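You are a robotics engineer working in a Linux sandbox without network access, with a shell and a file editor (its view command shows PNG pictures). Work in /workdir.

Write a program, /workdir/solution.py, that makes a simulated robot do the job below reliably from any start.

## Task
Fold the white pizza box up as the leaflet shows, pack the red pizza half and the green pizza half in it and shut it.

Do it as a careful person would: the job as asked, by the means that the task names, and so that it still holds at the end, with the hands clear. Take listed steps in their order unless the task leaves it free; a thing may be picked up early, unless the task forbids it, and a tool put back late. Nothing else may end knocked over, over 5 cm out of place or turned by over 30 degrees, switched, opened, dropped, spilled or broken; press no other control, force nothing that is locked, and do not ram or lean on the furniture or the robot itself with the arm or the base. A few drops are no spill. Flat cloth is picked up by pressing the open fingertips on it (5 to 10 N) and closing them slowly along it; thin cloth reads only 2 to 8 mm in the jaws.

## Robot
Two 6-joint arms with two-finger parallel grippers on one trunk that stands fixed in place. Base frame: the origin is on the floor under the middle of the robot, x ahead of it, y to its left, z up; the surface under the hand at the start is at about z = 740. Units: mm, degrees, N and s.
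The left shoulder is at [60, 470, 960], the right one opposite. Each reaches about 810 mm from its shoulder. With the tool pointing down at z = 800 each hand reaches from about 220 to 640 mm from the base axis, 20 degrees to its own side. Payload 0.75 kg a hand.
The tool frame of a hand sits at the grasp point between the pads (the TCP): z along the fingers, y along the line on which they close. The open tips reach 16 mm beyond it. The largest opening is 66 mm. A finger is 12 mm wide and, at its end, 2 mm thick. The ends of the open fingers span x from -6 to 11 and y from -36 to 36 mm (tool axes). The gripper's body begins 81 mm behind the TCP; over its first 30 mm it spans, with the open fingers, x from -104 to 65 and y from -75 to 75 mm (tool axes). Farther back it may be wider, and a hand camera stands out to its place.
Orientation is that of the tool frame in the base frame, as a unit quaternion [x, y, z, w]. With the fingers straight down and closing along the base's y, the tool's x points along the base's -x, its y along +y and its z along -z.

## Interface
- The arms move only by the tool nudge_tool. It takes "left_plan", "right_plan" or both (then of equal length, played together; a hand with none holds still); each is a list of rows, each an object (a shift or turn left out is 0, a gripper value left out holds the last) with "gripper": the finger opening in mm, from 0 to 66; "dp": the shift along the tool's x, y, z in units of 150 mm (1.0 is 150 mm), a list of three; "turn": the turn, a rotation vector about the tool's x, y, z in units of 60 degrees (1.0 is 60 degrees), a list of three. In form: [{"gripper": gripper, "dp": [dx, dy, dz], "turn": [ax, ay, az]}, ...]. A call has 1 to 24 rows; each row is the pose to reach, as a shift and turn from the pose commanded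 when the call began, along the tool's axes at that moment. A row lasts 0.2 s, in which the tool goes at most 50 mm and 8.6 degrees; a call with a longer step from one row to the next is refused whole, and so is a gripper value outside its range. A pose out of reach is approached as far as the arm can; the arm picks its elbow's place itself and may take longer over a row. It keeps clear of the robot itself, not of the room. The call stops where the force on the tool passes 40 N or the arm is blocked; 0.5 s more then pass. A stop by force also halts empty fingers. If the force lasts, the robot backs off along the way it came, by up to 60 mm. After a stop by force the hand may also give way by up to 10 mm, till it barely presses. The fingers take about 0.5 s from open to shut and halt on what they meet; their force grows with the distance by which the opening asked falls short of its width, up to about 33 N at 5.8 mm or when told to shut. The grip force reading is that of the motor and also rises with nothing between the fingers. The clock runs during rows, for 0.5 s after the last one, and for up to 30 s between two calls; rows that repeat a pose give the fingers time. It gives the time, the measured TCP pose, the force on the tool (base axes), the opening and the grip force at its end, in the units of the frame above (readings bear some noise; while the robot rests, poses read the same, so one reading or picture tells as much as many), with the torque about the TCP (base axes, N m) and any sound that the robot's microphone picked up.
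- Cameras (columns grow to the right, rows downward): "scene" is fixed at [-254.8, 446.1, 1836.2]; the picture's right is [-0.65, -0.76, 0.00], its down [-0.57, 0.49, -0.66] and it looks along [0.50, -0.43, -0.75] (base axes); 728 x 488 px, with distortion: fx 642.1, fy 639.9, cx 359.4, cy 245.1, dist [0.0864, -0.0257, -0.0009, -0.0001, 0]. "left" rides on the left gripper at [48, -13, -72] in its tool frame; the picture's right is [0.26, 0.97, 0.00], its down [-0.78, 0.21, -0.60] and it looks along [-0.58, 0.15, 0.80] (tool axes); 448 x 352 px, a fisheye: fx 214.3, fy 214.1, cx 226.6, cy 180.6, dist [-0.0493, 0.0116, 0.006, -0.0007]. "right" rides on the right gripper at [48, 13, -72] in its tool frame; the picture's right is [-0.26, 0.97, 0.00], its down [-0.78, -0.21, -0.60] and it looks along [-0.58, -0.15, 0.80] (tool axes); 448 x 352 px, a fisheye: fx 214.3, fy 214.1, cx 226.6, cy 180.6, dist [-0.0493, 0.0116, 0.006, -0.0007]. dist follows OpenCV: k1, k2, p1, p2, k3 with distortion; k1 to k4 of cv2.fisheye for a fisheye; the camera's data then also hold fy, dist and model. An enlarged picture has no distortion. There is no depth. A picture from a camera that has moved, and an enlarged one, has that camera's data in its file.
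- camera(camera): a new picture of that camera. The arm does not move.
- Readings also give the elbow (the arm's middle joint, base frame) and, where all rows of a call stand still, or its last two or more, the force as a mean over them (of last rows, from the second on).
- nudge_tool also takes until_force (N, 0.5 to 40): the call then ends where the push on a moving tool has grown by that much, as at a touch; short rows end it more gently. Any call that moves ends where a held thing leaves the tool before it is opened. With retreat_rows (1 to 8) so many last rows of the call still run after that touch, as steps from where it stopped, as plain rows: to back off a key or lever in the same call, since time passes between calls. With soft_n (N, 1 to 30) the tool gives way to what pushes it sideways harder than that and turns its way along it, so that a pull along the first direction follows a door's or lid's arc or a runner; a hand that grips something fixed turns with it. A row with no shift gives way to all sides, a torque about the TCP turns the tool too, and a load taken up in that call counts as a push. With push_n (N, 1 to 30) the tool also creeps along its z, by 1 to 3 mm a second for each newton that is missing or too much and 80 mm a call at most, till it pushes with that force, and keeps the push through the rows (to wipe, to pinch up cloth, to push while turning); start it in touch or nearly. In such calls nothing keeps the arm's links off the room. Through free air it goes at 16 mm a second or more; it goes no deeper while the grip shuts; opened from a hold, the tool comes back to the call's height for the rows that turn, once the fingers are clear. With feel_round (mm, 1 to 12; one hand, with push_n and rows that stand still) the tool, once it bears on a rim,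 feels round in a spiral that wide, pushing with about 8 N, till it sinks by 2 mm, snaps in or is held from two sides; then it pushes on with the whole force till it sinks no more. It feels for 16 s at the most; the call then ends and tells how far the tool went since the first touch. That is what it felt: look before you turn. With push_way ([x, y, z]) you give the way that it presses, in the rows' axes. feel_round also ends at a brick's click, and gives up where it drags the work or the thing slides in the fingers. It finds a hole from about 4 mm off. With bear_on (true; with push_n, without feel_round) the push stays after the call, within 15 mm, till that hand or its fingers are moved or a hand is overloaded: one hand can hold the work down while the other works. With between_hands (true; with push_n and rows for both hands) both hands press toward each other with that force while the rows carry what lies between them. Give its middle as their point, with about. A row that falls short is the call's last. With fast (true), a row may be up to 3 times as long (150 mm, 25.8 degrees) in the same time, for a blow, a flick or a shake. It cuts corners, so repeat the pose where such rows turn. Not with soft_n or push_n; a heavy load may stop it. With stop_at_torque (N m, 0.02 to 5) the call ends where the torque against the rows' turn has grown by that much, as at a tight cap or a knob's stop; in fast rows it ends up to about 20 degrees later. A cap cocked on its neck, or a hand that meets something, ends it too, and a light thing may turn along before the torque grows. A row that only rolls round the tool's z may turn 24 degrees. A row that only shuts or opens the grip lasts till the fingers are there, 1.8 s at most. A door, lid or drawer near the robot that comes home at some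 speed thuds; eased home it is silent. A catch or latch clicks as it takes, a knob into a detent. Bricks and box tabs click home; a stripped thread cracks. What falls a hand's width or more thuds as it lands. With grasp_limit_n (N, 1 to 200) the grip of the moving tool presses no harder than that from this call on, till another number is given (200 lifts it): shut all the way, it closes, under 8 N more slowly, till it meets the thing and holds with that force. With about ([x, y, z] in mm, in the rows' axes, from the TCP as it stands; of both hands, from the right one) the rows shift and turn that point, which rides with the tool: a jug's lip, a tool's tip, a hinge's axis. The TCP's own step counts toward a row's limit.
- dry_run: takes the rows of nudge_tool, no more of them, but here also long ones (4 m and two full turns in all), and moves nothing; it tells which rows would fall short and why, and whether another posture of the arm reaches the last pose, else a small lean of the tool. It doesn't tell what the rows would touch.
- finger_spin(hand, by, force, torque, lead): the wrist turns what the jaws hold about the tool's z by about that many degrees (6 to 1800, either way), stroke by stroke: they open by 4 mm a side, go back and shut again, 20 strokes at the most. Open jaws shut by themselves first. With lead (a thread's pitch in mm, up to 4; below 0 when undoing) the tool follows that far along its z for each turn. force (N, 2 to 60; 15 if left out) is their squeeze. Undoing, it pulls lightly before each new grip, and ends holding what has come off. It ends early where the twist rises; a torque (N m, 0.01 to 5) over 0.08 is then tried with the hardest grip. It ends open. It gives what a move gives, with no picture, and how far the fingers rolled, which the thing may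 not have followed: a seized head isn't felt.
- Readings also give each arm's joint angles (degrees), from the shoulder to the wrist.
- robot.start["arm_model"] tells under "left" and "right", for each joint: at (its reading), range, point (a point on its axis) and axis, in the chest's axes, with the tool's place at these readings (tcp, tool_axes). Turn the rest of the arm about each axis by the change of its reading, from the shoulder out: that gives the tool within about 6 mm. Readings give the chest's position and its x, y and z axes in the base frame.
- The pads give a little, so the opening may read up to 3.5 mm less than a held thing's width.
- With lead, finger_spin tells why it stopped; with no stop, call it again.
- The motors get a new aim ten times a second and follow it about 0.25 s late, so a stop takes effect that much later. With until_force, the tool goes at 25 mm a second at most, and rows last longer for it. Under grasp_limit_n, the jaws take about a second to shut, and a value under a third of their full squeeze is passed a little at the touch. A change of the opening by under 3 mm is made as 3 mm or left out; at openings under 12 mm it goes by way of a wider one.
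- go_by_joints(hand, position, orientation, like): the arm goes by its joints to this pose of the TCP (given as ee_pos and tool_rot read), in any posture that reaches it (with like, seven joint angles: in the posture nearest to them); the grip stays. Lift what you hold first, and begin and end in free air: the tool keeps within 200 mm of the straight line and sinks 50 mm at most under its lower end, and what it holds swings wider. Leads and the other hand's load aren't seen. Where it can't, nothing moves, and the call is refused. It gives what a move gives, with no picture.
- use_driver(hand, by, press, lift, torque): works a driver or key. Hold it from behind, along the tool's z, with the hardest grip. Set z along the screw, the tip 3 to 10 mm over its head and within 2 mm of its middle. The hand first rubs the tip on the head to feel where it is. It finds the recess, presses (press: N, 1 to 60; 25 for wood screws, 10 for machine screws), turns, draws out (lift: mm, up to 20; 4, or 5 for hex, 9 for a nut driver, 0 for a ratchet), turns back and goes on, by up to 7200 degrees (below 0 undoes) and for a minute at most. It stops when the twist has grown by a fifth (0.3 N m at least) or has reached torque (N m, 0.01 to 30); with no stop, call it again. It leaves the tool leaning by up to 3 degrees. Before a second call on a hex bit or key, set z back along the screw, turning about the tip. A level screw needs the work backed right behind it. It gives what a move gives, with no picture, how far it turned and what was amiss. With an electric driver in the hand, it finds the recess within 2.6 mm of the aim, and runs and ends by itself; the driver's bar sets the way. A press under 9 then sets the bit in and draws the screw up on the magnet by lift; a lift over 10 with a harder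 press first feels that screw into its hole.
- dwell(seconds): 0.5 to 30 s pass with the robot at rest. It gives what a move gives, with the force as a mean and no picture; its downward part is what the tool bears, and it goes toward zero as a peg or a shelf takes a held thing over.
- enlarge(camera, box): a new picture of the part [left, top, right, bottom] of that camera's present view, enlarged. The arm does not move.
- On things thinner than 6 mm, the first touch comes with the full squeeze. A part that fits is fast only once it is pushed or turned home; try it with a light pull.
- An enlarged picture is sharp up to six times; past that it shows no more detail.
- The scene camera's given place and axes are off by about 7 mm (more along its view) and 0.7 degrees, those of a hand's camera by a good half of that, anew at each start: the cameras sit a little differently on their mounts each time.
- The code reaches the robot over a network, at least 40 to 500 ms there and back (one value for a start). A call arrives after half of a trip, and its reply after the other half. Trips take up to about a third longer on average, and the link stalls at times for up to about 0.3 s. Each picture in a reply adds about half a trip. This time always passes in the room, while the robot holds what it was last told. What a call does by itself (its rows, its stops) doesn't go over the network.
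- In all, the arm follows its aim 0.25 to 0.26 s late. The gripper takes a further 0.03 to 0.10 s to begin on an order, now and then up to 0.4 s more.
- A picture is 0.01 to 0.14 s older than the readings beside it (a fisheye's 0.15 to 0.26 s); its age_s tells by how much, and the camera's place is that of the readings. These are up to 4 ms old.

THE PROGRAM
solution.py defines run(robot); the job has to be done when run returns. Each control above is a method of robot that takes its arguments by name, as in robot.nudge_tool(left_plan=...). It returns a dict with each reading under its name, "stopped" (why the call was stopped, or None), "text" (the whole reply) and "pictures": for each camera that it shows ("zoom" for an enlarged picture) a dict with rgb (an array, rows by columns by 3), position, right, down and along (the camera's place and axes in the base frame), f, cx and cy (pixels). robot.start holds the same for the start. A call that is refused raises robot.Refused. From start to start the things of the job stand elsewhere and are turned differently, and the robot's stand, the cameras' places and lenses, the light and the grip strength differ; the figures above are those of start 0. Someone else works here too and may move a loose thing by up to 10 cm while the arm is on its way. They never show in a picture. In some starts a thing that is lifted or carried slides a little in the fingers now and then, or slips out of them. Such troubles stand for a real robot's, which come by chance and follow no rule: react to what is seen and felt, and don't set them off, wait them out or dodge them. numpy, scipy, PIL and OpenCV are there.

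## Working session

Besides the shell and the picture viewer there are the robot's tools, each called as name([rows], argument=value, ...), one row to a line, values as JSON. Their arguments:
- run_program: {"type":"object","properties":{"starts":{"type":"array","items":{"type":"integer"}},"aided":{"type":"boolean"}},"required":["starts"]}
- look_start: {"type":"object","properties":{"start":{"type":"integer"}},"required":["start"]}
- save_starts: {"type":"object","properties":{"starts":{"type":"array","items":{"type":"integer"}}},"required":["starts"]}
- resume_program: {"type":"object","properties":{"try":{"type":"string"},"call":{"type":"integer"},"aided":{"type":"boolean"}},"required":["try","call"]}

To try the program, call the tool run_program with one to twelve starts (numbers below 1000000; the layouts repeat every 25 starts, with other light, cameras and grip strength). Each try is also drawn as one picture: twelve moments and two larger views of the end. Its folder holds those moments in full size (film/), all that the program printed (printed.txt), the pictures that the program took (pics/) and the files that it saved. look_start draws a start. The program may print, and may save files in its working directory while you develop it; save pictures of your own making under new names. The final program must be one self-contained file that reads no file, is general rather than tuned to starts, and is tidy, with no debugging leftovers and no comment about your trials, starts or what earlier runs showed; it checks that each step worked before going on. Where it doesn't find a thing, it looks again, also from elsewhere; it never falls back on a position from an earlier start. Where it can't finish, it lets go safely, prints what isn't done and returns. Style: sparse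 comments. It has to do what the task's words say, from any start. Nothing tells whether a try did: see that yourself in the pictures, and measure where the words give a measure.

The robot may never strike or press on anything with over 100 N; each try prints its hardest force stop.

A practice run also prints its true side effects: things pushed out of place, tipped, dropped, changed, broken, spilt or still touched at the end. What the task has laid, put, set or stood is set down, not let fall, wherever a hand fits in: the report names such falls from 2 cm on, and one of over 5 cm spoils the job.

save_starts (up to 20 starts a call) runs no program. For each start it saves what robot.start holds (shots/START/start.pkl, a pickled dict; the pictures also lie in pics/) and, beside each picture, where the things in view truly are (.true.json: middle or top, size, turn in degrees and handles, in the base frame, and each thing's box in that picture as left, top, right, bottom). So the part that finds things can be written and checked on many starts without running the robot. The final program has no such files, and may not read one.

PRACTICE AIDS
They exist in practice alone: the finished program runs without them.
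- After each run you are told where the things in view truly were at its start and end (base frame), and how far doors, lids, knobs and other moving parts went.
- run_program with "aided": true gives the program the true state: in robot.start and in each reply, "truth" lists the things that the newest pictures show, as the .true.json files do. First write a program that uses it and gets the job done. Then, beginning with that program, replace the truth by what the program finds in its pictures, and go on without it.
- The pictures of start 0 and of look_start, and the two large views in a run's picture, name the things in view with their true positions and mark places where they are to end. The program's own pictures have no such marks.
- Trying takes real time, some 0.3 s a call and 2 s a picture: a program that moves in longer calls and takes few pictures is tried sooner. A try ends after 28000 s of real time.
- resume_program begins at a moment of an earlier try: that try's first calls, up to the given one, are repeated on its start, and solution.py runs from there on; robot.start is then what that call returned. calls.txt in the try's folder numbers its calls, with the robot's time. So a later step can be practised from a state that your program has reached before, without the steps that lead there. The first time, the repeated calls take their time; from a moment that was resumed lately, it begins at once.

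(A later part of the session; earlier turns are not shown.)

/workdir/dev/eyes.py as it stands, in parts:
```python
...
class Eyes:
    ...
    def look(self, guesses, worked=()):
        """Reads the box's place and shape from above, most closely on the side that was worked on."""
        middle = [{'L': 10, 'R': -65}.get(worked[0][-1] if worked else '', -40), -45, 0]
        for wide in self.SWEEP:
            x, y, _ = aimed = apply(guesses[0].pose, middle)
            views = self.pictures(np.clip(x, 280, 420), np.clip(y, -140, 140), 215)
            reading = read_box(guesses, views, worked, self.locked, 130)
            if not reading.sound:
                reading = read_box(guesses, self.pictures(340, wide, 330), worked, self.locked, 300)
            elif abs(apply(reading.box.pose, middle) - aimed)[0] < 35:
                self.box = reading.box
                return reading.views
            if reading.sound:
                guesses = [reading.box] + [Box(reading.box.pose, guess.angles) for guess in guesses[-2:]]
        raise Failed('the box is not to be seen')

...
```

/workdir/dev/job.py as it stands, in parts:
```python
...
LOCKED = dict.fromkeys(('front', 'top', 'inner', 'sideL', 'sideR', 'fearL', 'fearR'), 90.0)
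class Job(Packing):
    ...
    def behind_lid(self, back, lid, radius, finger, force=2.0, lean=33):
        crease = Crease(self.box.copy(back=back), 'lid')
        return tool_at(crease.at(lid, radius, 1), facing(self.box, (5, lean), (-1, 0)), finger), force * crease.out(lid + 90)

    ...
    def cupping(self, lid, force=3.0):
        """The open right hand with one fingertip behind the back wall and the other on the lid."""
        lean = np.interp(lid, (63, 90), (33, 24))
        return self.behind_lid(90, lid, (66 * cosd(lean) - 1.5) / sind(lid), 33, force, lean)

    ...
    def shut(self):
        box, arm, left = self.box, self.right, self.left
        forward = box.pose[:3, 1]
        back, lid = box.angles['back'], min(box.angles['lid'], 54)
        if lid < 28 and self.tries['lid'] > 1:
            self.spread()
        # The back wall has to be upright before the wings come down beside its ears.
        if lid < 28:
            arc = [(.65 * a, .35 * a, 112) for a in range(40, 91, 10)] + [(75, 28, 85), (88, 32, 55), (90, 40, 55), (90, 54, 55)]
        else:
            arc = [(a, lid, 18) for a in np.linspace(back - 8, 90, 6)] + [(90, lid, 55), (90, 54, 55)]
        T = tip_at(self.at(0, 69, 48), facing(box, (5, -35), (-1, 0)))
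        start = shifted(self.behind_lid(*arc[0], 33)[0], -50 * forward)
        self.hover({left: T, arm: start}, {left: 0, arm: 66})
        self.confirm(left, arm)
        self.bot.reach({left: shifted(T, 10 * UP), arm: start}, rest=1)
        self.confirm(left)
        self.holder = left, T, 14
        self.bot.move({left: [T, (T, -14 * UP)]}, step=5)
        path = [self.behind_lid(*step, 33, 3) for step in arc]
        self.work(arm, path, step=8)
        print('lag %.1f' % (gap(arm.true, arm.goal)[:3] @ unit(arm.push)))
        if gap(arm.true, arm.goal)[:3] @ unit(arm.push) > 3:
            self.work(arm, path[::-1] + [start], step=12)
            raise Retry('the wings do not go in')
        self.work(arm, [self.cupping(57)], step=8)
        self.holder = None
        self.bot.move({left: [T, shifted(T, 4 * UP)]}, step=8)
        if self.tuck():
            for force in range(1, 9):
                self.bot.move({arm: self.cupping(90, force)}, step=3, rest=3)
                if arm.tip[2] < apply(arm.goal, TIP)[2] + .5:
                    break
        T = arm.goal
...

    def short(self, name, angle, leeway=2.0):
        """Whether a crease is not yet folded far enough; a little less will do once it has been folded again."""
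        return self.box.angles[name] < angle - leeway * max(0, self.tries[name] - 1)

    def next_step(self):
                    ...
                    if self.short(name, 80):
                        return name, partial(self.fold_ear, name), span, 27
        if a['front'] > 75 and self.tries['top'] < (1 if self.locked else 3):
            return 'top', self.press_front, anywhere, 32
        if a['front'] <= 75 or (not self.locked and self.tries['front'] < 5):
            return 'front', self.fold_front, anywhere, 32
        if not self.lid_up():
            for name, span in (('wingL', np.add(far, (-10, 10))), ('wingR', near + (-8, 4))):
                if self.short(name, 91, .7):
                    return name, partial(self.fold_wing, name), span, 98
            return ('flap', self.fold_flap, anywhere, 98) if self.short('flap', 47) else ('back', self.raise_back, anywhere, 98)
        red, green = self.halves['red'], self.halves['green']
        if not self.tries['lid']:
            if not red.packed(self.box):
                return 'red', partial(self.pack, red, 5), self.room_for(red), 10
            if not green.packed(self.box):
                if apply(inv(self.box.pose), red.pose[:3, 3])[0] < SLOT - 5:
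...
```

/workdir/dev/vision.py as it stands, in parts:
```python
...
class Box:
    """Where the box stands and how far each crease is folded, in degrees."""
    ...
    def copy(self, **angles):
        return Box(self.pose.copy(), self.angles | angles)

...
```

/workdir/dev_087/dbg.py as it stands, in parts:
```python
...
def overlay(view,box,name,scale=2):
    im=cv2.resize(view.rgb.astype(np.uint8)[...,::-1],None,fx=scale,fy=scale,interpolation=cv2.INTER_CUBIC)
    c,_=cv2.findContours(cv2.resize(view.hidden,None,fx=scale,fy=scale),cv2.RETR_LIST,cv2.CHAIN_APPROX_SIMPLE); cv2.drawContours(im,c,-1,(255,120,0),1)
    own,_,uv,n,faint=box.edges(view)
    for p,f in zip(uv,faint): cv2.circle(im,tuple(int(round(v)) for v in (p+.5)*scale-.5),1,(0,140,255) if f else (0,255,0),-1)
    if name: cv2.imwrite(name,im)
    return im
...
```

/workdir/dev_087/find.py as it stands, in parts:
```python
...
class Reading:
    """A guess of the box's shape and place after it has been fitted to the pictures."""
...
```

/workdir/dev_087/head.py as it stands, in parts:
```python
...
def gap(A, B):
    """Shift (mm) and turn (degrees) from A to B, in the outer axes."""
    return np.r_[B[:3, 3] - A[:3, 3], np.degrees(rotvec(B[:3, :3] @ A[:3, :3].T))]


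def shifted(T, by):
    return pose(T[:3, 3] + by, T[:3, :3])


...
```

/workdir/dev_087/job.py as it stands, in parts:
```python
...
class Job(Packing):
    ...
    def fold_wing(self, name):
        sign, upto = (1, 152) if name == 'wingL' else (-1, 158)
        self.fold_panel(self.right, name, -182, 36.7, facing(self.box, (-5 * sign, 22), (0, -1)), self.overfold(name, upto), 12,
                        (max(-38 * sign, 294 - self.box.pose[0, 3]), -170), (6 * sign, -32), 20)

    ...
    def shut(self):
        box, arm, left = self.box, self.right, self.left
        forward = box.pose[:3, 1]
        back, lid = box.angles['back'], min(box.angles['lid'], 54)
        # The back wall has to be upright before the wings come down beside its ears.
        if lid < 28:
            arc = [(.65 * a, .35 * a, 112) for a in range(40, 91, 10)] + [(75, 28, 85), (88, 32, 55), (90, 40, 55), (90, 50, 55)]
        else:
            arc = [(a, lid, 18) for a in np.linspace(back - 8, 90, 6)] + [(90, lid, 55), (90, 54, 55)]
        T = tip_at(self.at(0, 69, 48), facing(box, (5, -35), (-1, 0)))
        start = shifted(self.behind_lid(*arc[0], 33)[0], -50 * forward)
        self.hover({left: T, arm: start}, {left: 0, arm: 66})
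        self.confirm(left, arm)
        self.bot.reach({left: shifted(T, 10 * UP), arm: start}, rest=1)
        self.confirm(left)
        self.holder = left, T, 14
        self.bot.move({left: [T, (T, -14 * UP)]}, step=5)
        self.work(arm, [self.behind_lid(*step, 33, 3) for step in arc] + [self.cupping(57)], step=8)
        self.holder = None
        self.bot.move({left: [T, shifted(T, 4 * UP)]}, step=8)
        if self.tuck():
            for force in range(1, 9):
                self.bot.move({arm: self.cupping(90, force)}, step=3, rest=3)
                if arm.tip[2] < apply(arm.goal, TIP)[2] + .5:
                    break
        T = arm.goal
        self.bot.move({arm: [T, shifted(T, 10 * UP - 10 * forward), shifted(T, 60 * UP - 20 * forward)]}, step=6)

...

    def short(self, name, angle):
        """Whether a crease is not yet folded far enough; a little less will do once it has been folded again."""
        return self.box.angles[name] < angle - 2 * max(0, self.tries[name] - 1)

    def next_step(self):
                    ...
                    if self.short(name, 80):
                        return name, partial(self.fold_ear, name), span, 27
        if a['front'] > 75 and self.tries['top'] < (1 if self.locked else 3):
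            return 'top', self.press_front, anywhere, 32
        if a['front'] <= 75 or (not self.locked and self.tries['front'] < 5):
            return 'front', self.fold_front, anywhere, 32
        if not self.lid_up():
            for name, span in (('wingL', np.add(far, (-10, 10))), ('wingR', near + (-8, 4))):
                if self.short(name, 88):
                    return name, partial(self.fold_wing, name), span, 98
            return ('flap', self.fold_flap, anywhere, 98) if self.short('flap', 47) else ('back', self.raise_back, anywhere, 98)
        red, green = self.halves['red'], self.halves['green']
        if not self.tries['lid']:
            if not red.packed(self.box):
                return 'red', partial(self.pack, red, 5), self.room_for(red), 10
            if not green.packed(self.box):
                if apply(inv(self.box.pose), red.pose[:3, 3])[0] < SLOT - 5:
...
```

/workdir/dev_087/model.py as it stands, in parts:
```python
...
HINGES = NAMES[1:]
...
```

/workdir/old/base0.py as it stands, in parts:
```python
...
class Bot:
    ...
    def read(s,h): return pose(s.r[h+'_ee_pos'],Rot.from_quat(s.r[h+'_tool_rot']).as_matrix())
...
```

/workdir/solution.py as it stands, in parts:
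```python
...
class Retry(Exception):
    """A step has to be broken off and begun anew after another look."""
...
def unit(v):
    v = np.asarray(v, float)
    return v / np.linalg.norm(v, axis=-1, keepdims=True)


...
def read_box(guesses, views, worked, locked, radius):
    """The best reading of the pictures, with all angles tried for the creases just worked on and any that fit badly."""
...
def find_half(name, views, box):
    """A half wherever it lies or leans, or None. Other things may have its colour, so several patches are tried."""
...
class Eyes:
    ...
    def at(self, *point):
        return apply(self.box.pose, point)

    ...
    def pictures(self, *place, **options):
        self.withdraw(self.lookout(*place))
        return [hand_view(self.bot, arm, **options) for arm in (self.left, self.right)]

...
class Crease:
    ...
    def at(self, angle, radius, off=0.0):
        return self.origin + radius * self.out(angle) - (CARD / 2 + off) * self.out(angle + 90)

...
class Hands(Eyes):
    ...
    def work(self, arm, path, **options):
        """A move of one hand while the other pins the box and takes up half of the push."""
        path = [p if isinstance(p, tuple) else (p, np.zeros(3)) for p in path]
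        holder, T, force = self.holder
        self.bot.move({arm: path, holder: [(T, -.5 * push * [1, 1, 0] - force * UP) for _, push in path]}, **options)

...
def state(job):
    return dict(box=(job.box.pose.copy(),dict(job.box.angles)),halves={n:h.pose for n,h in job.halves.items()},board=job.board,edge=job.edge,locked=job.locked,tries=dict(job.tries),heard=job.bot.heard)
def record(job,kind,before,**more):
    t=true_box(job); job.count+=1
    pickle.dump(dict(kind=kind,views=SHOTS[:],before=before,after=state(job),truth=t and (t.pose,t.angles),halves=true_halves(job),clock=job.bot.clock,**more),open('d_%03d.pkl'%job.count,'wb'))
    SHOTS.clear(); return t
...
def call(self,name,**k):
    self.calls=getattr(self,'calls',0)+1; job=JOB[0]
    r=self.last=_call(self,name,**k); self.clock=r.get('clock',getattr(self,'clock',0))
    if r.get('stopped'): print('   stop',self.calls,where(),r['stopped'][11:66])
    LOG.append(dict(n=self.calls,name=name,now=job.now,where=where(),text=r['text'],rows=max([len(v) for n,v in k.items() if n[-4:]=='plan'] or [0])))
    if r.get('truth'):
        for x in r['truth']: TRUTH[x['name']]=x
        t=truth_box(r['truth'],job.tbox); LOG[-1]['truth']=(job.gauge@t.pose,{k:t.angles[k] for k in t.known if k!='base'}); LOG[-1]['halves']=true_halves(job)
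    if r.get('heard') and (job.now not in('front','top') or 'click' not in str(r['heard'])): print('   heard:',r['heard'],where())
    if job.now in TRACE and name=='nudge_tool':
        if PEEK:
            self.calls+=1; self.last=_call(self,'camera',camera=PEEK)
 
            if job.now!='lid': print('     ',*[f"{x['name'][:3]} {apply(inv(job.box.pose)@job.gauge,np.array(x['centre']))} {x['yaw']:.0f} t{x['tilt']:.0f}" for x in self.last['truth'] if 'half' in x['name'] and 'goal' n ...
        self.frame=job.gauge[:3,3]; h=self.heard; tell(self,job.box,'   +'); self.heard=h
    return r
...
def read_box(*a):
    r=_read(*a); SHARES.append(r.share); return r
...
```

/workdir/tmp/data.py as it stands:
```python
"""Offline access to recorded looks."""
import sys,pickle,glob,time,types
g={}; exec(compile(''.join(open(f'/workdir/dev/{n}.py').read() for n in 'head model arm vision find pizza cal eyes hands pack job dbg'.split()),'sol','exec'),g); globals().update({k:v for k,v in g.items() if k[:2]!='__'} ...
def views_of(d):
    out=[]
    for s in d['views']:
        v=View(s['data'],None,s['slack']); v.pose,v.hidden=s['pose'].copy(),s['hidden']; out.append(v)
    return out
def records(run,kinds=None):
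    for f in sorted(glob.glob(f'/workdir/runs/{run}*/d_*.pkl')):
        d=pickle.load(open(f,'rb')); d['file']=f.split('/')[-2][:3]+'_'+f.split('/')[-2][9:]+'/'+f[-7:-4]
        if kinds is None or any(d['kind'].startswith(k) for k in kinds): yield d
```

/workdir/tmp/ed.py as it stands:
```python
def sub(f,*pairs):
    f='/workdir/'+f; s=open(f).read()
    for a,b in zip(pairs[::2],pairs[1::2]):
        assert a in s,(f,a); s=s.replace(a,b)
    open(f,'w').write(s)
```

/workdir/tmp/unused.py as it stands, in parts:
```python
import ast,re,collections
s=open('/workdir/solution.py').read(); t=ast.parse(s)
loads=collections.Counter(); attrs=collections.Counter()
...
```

```bash
cd /workdir && cat > tmp/t_w3.py <<'E'
import sys; sys.path.insert(0,'/workdir/tmp')
from data import *
d=next(records('091')); t=Box(*d['truth']).copy(**LOCKED); V=views_of(d)[-2:]
cv2.imwrite('tmp/m.png',np.hstack([overlay(v,t,None,3)[:560,a:a+850] for v,a in zip(V,(50,350))]))
for run in ('091','090','086','085'):
  for d in list(records(run,('place','red','green','aside','back','flap','wing','adopt')))[:7:2]:
    t=Box(*d['truth']).copy(**LOCKED); V=views_of(d)[:2]
    R=[max((Reading(Box(shifted(t.pose,[x,0,0]),t.angles),[v],dict.fromkeys(HINGES)) for x in (-10,-5,0,5)),key=lambda r:r.score) for v in V]
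    print(d['file'],d['kind'],*[(gap(t.pose,r.box.pose)[[0,1,5]],round(r.share,2)) for r in R],d['views'][0]['q'].round())
E
OMP_NUM_THREADS=1 python3 tmp/t_w3.py | sed 's/np.float64//g; s/array//g; s/[()]//g'
```

```text
091_500/006 adopt [ 8. , -0.4, -1.1], 0.28 [-0.2,  0.6,  1.1], 0.63 [56.  9. 96. -0. 62. 54.]
091_500/033 place [-6.7, -0.3,  1.3], 0.34 [-1.5, -0.4,  0.9], 0.63 [58.  9. 97. -1. 61. 56.]
090_500/006 adopt [ 7.6,  0. , -0.9], 0.27 [-0.3,  0.6,  1.1], 0.64 [56.  9. 96. -0. 62. 54.]
090_500/010 place [ 6.7,  1.7, -0.8], 0.32 [-0.6,  1.3,  0.4], 0.57 [57.  9. 97. -1. 61. 56.]
086_424/036 wingL [-0.3,  0.4, -0.6], 0.88 [-1.5,  0.4, -0.5], 0.89 [39.  9. 97.  9. 61. 37.]
086_424/042 wingL [-0.9,  0.2, -0.5], 0.88 [-0.7,  0.6, -0.5], 0.86 [39. 10. 96.  9. 61. 37.]
086_424/048 wingR [ 1.6,  0.2, -0.5], 0.79 [-0.6,  0.8, -0.3], 0.78 [ 46.  -0. 108.   7.  57.  45.]
086_424/054 back [-4.8,  0.8, -0.3], 0.58 [-3.3, -3.2,  1.4], 0.4 [ 44.   3. 105.   8.  58.  42.]
085_411/041 wingL [-0.6,  0.4,  0.5], 0.94 [-0.9,  0.3,  0.5], 0.89 [ 41.   6. 101.   6.  60.  38.]
085_411/046 place [-2.3,  0.8, -0. ], 0.69 [-2.4,  0.2, -0.2], 0.77 [ 44.   2. 106.   6.  59.  41.]
085_411/052 wingR [ 1.2,  0.8, -0.2], 0.81 [ 0.3,  0.6, -0.1], 0.83 [ 47.  -1. 110.   5.  58.  44.]
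085_411/058 back [-5.4,  1.4, -1. ], 0.64 [-1.5,  0.4,  0. ], 0.73 [ 44.   2. 106.   6.  59.  41.]
```

View /workdir/tmp/m.png

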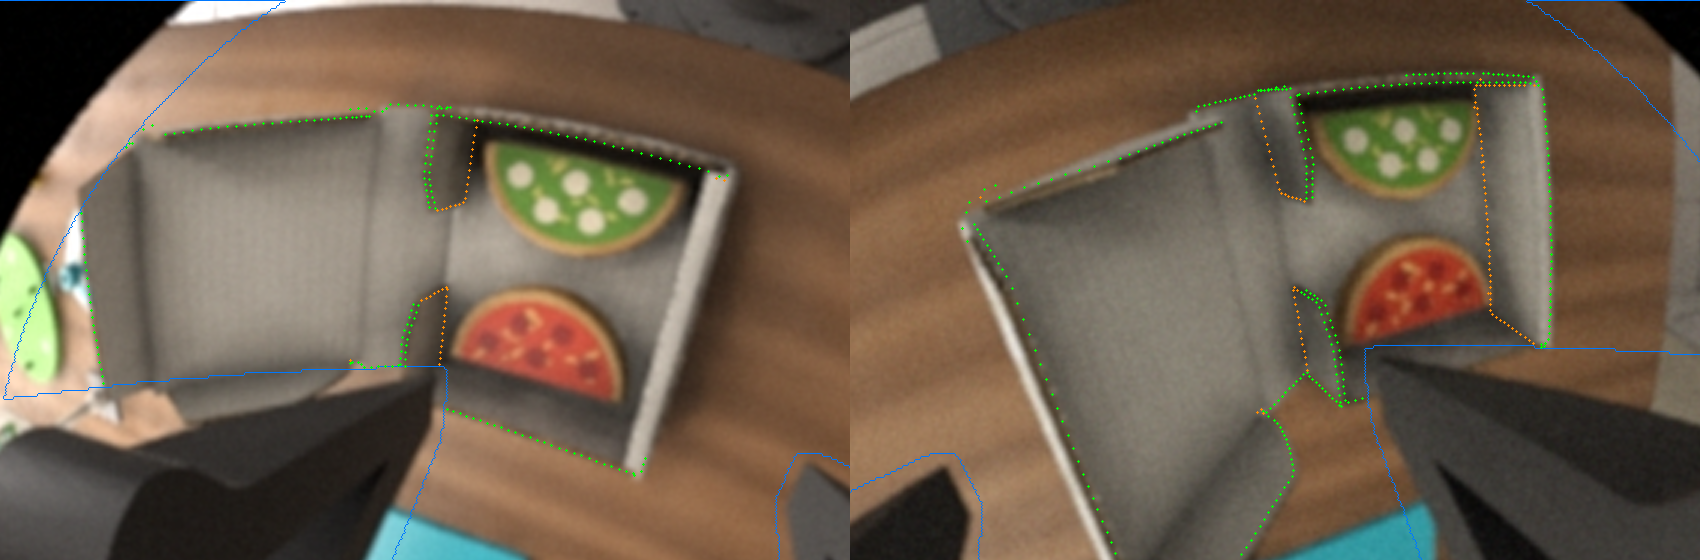

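```bash
cd /workdir && cp dev_087/job.py dev/job.py && python3 - <<'E'
import sys; sys.path.insert(0,'tmp')
from ed import sub
sub('dev/job.py',
'''        self.work(arm, [self.behind_lid(*step, 33, 3) for step in arc] + [self.cupping(57)], step=8)
''','''        path = [self.behind_lid(*step, 33, 3) for step in arc]
        self.work(arm, path, step=8)
        if gap(arm.true, arm.goal)[:3] @ unit(arm.push) > 4:
            self.work(arm, path[::-1] + [start], step=12)
            raise Retry('the wings do not go in')
        self.work(arm, [self.cupping(57)], step=8)
''',
"(90, 40, 55), (90, 50, 55)]","(90, 40, 55), (90, 54, 55)]",
"""        sign, upto = (1, 152) if name == 'wingL' else (-1, 158)""","""        \"\"\"A wing has to lean inward a little, or it comes down on top of its side.\"\"\"
        sign, upto = (1, 154) if name == 'wingL' else (-1, 159)""",
"if self.short(name, 88):","if self.short(name, 91, .7):",
"def short(self, name, angle):","def short(self, name, angle, leeway=2.0):","angle - 2 * max(0","angle - leeway * max(0")
E
cat > tmp/grid.py <<'E'

def grid(job):
    job.now='grid'
    for x,y in product((-80,-40,0),(-45,-5,35)):
        before=state(job); V=job.pictures(*job.at(x,y,0)[:2],215); t=record(job,'grid',before).copy(**LOCKED)
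        R=[Reading(Box(shifted(t.pose,[d,0,0]),t.angles),V,LOCKED) for d in (-3,3)]
        print(x,y,*['%.1f/%.1f s%.2f a%.0f'%(*gap(t.pose,r.box.pose)[:2],r.share,max(abs(r.box.angles[n]-t.angles[n]) for n in('back','lid','wingL','wingR'))) for r in R],end=' | ')
Job.do=grid
E
./mk @088_start500/5 "ADOPT=dict(front=1,top=1)" && cat tmp/grid.py >> solution.py
```

```text
088_start500 call 53 clock 84.9 [['53', '85.5', 's', 'camera']]
```

resume_program(try="087_start500", call=609, aided=true)

```text
start 500: the program ran to its end; ended at 1134 s after 48 calls; force stops 0; side effects: none; picture: runs/092_start500/film.png
truly, at the start (base frame, mm): white pizza box middle [352.0, 75.0, 741.0], turned 160.0 degrees; red pizza half middle [593.0, -29.0, 756.0], turned 91.0 degrees; white pizza box inside top [351.0, 73.0, 743.0], turned 160.0 degrees; green pizza half middle [594.0, -119.0, 756.0], turned -89.0 degrees; white pizza box right front ear middle [292.0, 197.0, 741.0], turned to -0.0 degrees (shut 90.0, open 0.0); white pizza box right side middle [259.0, 109.0, 741.0], turned to -0.0 degrees (shut 90.0, open 0.0); white pizza box front wall middle [384.0, 160.0, 741.0], turned to -0.0 degrees (shut 90.0, open 0.0); white pizza box wall top middle [393.0, 185.0, 741.0], turned to -0.0 degrees (shut 90.0, open 0.0); white pizza box inner wall middle [402.0, 209.0, 741.0], turned to 0.0 degrees (shut 90.0, open 0.0); white pizza box right back ear middle [227.0, 24.0, 741.0], turned to 0.0 degrees (shut 90.0, open 0.0); white pizza box back wall middle [320.0, -11.0, 741.0], turned to -0.0 degrees (shut 90.0, open 0.0); white pizza box left front ear middle [478.0, 128.0, 741.0], turned to -0.0 degrees (shut 90.0, open 0.0); white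 pizza box left side middle [445.0, 40.0, 741.0], turned to -0.0 degrees (shut 90.0, open 0.0); white pizza box left back ear middle [413.0, -45.0, 741.0], turned to 0.0 degrees (shut 90.0, open 0.0); parasol canopy middle [398.0, -435.0, 760.0], turned -90.0 degrees; white pizza box right lid wing middle [205.0, -64.0, 741.0], turned to 0.0 degrees (shut 90.0, open 0.0)
truly, at the end (base frame, mm): white pizza box middle [334.0, 16.0, 741.0], turned -180.0 degrees; red pizza half middle [368.0, 14.0, 751.0], turned -178.0 degrees; white pizza box inside top [334.0, 14.0, 743.0], turned -180.0 degrees; green pizza half middle [297.0, 16.0, 751.0], turned 0.0 degrees; white pizza box lid flap middle [336.0, -176.0, 878.0], turned to 55.3 degrees (shut 90.0, open 0.0); white pizza box right lid wing middle [263.0, -124.0, 829.0], turned to 88.2 degrees (shut 90.0, open 0.0); white pizza box lid middle [335.0, -134.0, 815.0], turned to 6.3 degrees (shut 90.0, open 0.0); white pizza box left lid wing middle [408.0, -123.0, 829.0], turned to 87.3 degrees (shut 90.0, open 0.0); white pizza box wall top middle [334.0, 82.0, 787.0], turned to 89.2 degrees (shut 90.0, open 0.0); white pizza box right back ear middle [283.0, -49.0, 764.0], turned to 92.3 degrees (shut 90.0, open 0.0); white pizza box back wall middle [335.0, -71.0, 756.0], turned to 38.8 degrees (shut 90.0, open 0.0); white pizza box left back ear middle [385.0, -50.0, 763.0], turned to 89.4 degrees (shut 90.0, open 0.0); white pizza box front wall middle [334.0, 85.0, 764.0], turned to 89.4 degrees (shut 90.0, open 0.0); white pizza box inner wall middle [334.0, 78.0, 764.0], turned to 89.9 degrees (shut 90.0, open 0.0); white pizza box right front ear middle [286.0, 81.0, 764.0], turned to 89.6 degrees (shut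 90.0, open 0.0); white pizza box right side middle [258.0, 15.0, 764.0], turned to 89.0 degrees (shut 90.0, open 0.0)
truly, parts that move: white pizza box right front ear turns from 90 (shut) to 0 (open) degrees: -0 at the start, -0 to 89.6 on the way, 89.6 at the end; white pizza box right side turns from 90 (shut) to 0 (open) degrees: -0 at the start, -0 to 89 on the way, 89 at the end; white pizza box front wall turns from 90 (shut) to 0 (open) degrees: -0 at the start, -0 to 89.4 on the way, 89.4 at the end; white pizza box wall top turns from 90 (shut) to 0 (open) degrees: -0 at the start, -0 to 89.2 on the way, 89.2 at the end; white pizza box inner wall turns from 90 (shut) to 0 (open) degrees: 0 at the start, 0 to 89.9 on the way, 89.9 at the end; white pizza box right back ear turns from 90 (shut) to 0 (open) degrees: 0 at the start, 0 to 92.3 on the way, 92.3 at the end; white pizza box back wall turns from 90 (shut) to 0 (open) degrees: -0 at the start, -0 to 38.8 on the way, 38.8 at the end; white pizza box left front ear turns from 90 (shut) to 0 (open) degrees: -0 at the start, -0 to -0 on the way, -0 at the end
resume 5 84.9 1084.0
true {'front': 89, 'top': 89, 'inner': 90, 'back': 39, 'lid': 6, 'flap': 55, 'sideL': 0, 'sideR': 89, 'fearL': 0, 'fearR': 90, 'bearL': 89, 'bearR': 92, 'wingL': 87, 'wingR': 88}  ![-3.8  0.4  1.3] sideL:-0>90 fearL:0>90 [array([  38.,   -1., -179.]), array([-36.,  -0.,  -1.])]
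-80 -45 0.7/1.2 s0.60 a0 0.9/1.3 s0.60 a0 | -80 -5 1.4/0.2 s0.61 a1 1.6/0.2 s0.61 a1 | -80 35 1.8/-0.0 s0.59 a1 1.9/-0.0 s0.59 a0 | -40 -45 -4.1/0.6 s0.53 a3 1.7/0.9 s0.50 a1 | -40 -5 0.3/-0.2 s0.52 a1 1.2/-0.3 s0.53 a1 | -40 35 -2.6/0.2 s0.50 a2 0.6/-0.1 s0.48 a2 | 0 -45 -0.9/0.2 s0.67 a0 -0.6/0.2 s0.67 a0 | 0 -5 0.5/-0.3 s0.65 a1 0.7/-0.3 s0.67 a1 | 0 35 0.4/-0.7 s0.66 a1 0.6/-0.7 s0.66 a1 | Not done: shutting the box.
```

```bash
cd /workdir && python3 - <<'E'
import sys; sys.path.insert(0,'tmp')
from ed import sub
sub('dev/eyes.py',"""        middle = [{'L': 10, 'R': -65}.get(worked[0][-1] if worked else '', -40), -45, 0]
""","""        usual = 0 if guesses[0].angles['back'] > 25 else -40
        middle = [{'L': 10, 'R': -65}.get(worked[0][-1] if worked else '', usual), -45, 0]
""")
E
cat > tmp/t_w4.py <<'E'
import sys; sys.path.insert(0,'/workdir/tmp')
from data import *
for d in list(records('092',('grid',)))[3::3]:
    t=Box(*d['truth']).copy(**LOCKED); r=read_box([t],views_of(d),(),LOCKED,130)
    print(gap(t.pose,r.box.pose),r.share,[(h.share,gap(d['halves'][n],h.pose)) for n in ('red','green') for h in [find_half(n,r.views,r.box)]])
E
OMP_NUM_THREADS=1 python3 tmp/t_w4.py | sed 's/np.float64//g; s/array//g'; ./mk "_gap=Job.tuck" >/dev/null; python3 - <<'E'
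s=open('/workdir/solution.py').read()
a="        if gap(arm.true, arm.goal)[:3] @ unit(arm.push) > 4:\n"
open('/workdir/solution.py','w').write(s.replace(a,"        print('lag %.1f'%(gap(arm.true, arm.goal)[:3] @ unit(arm.push)),end=' ')\n"+a).replace("    if r.get('stopped'): print(","    if r.get('stopped') and 'held thing' not in r['stopped']: print("))
E
```

```text
[-4.1  0.5  0.  -0.   0.   1.2] 0.5147153185099704 [((0.825), ([ 0.1,  2.4, -1.1, -0. ,  0. , -0.3])), ((0.9833333333333333), ([-2.7, -0.2,  2.9, -0. ,  0. , -0.3]))]
[-0.7  0.2  0.  -0.   0.   1. ] 0.6732846842489632 [((0.8916666666666667), ([ 0.9,  1. , -1.4, -0. ,  0. ,  0. ])), ((0.9916666666666667), ([-2.4, -0.4,  3.4, -0. ,  0. ,  0.1]))]
```

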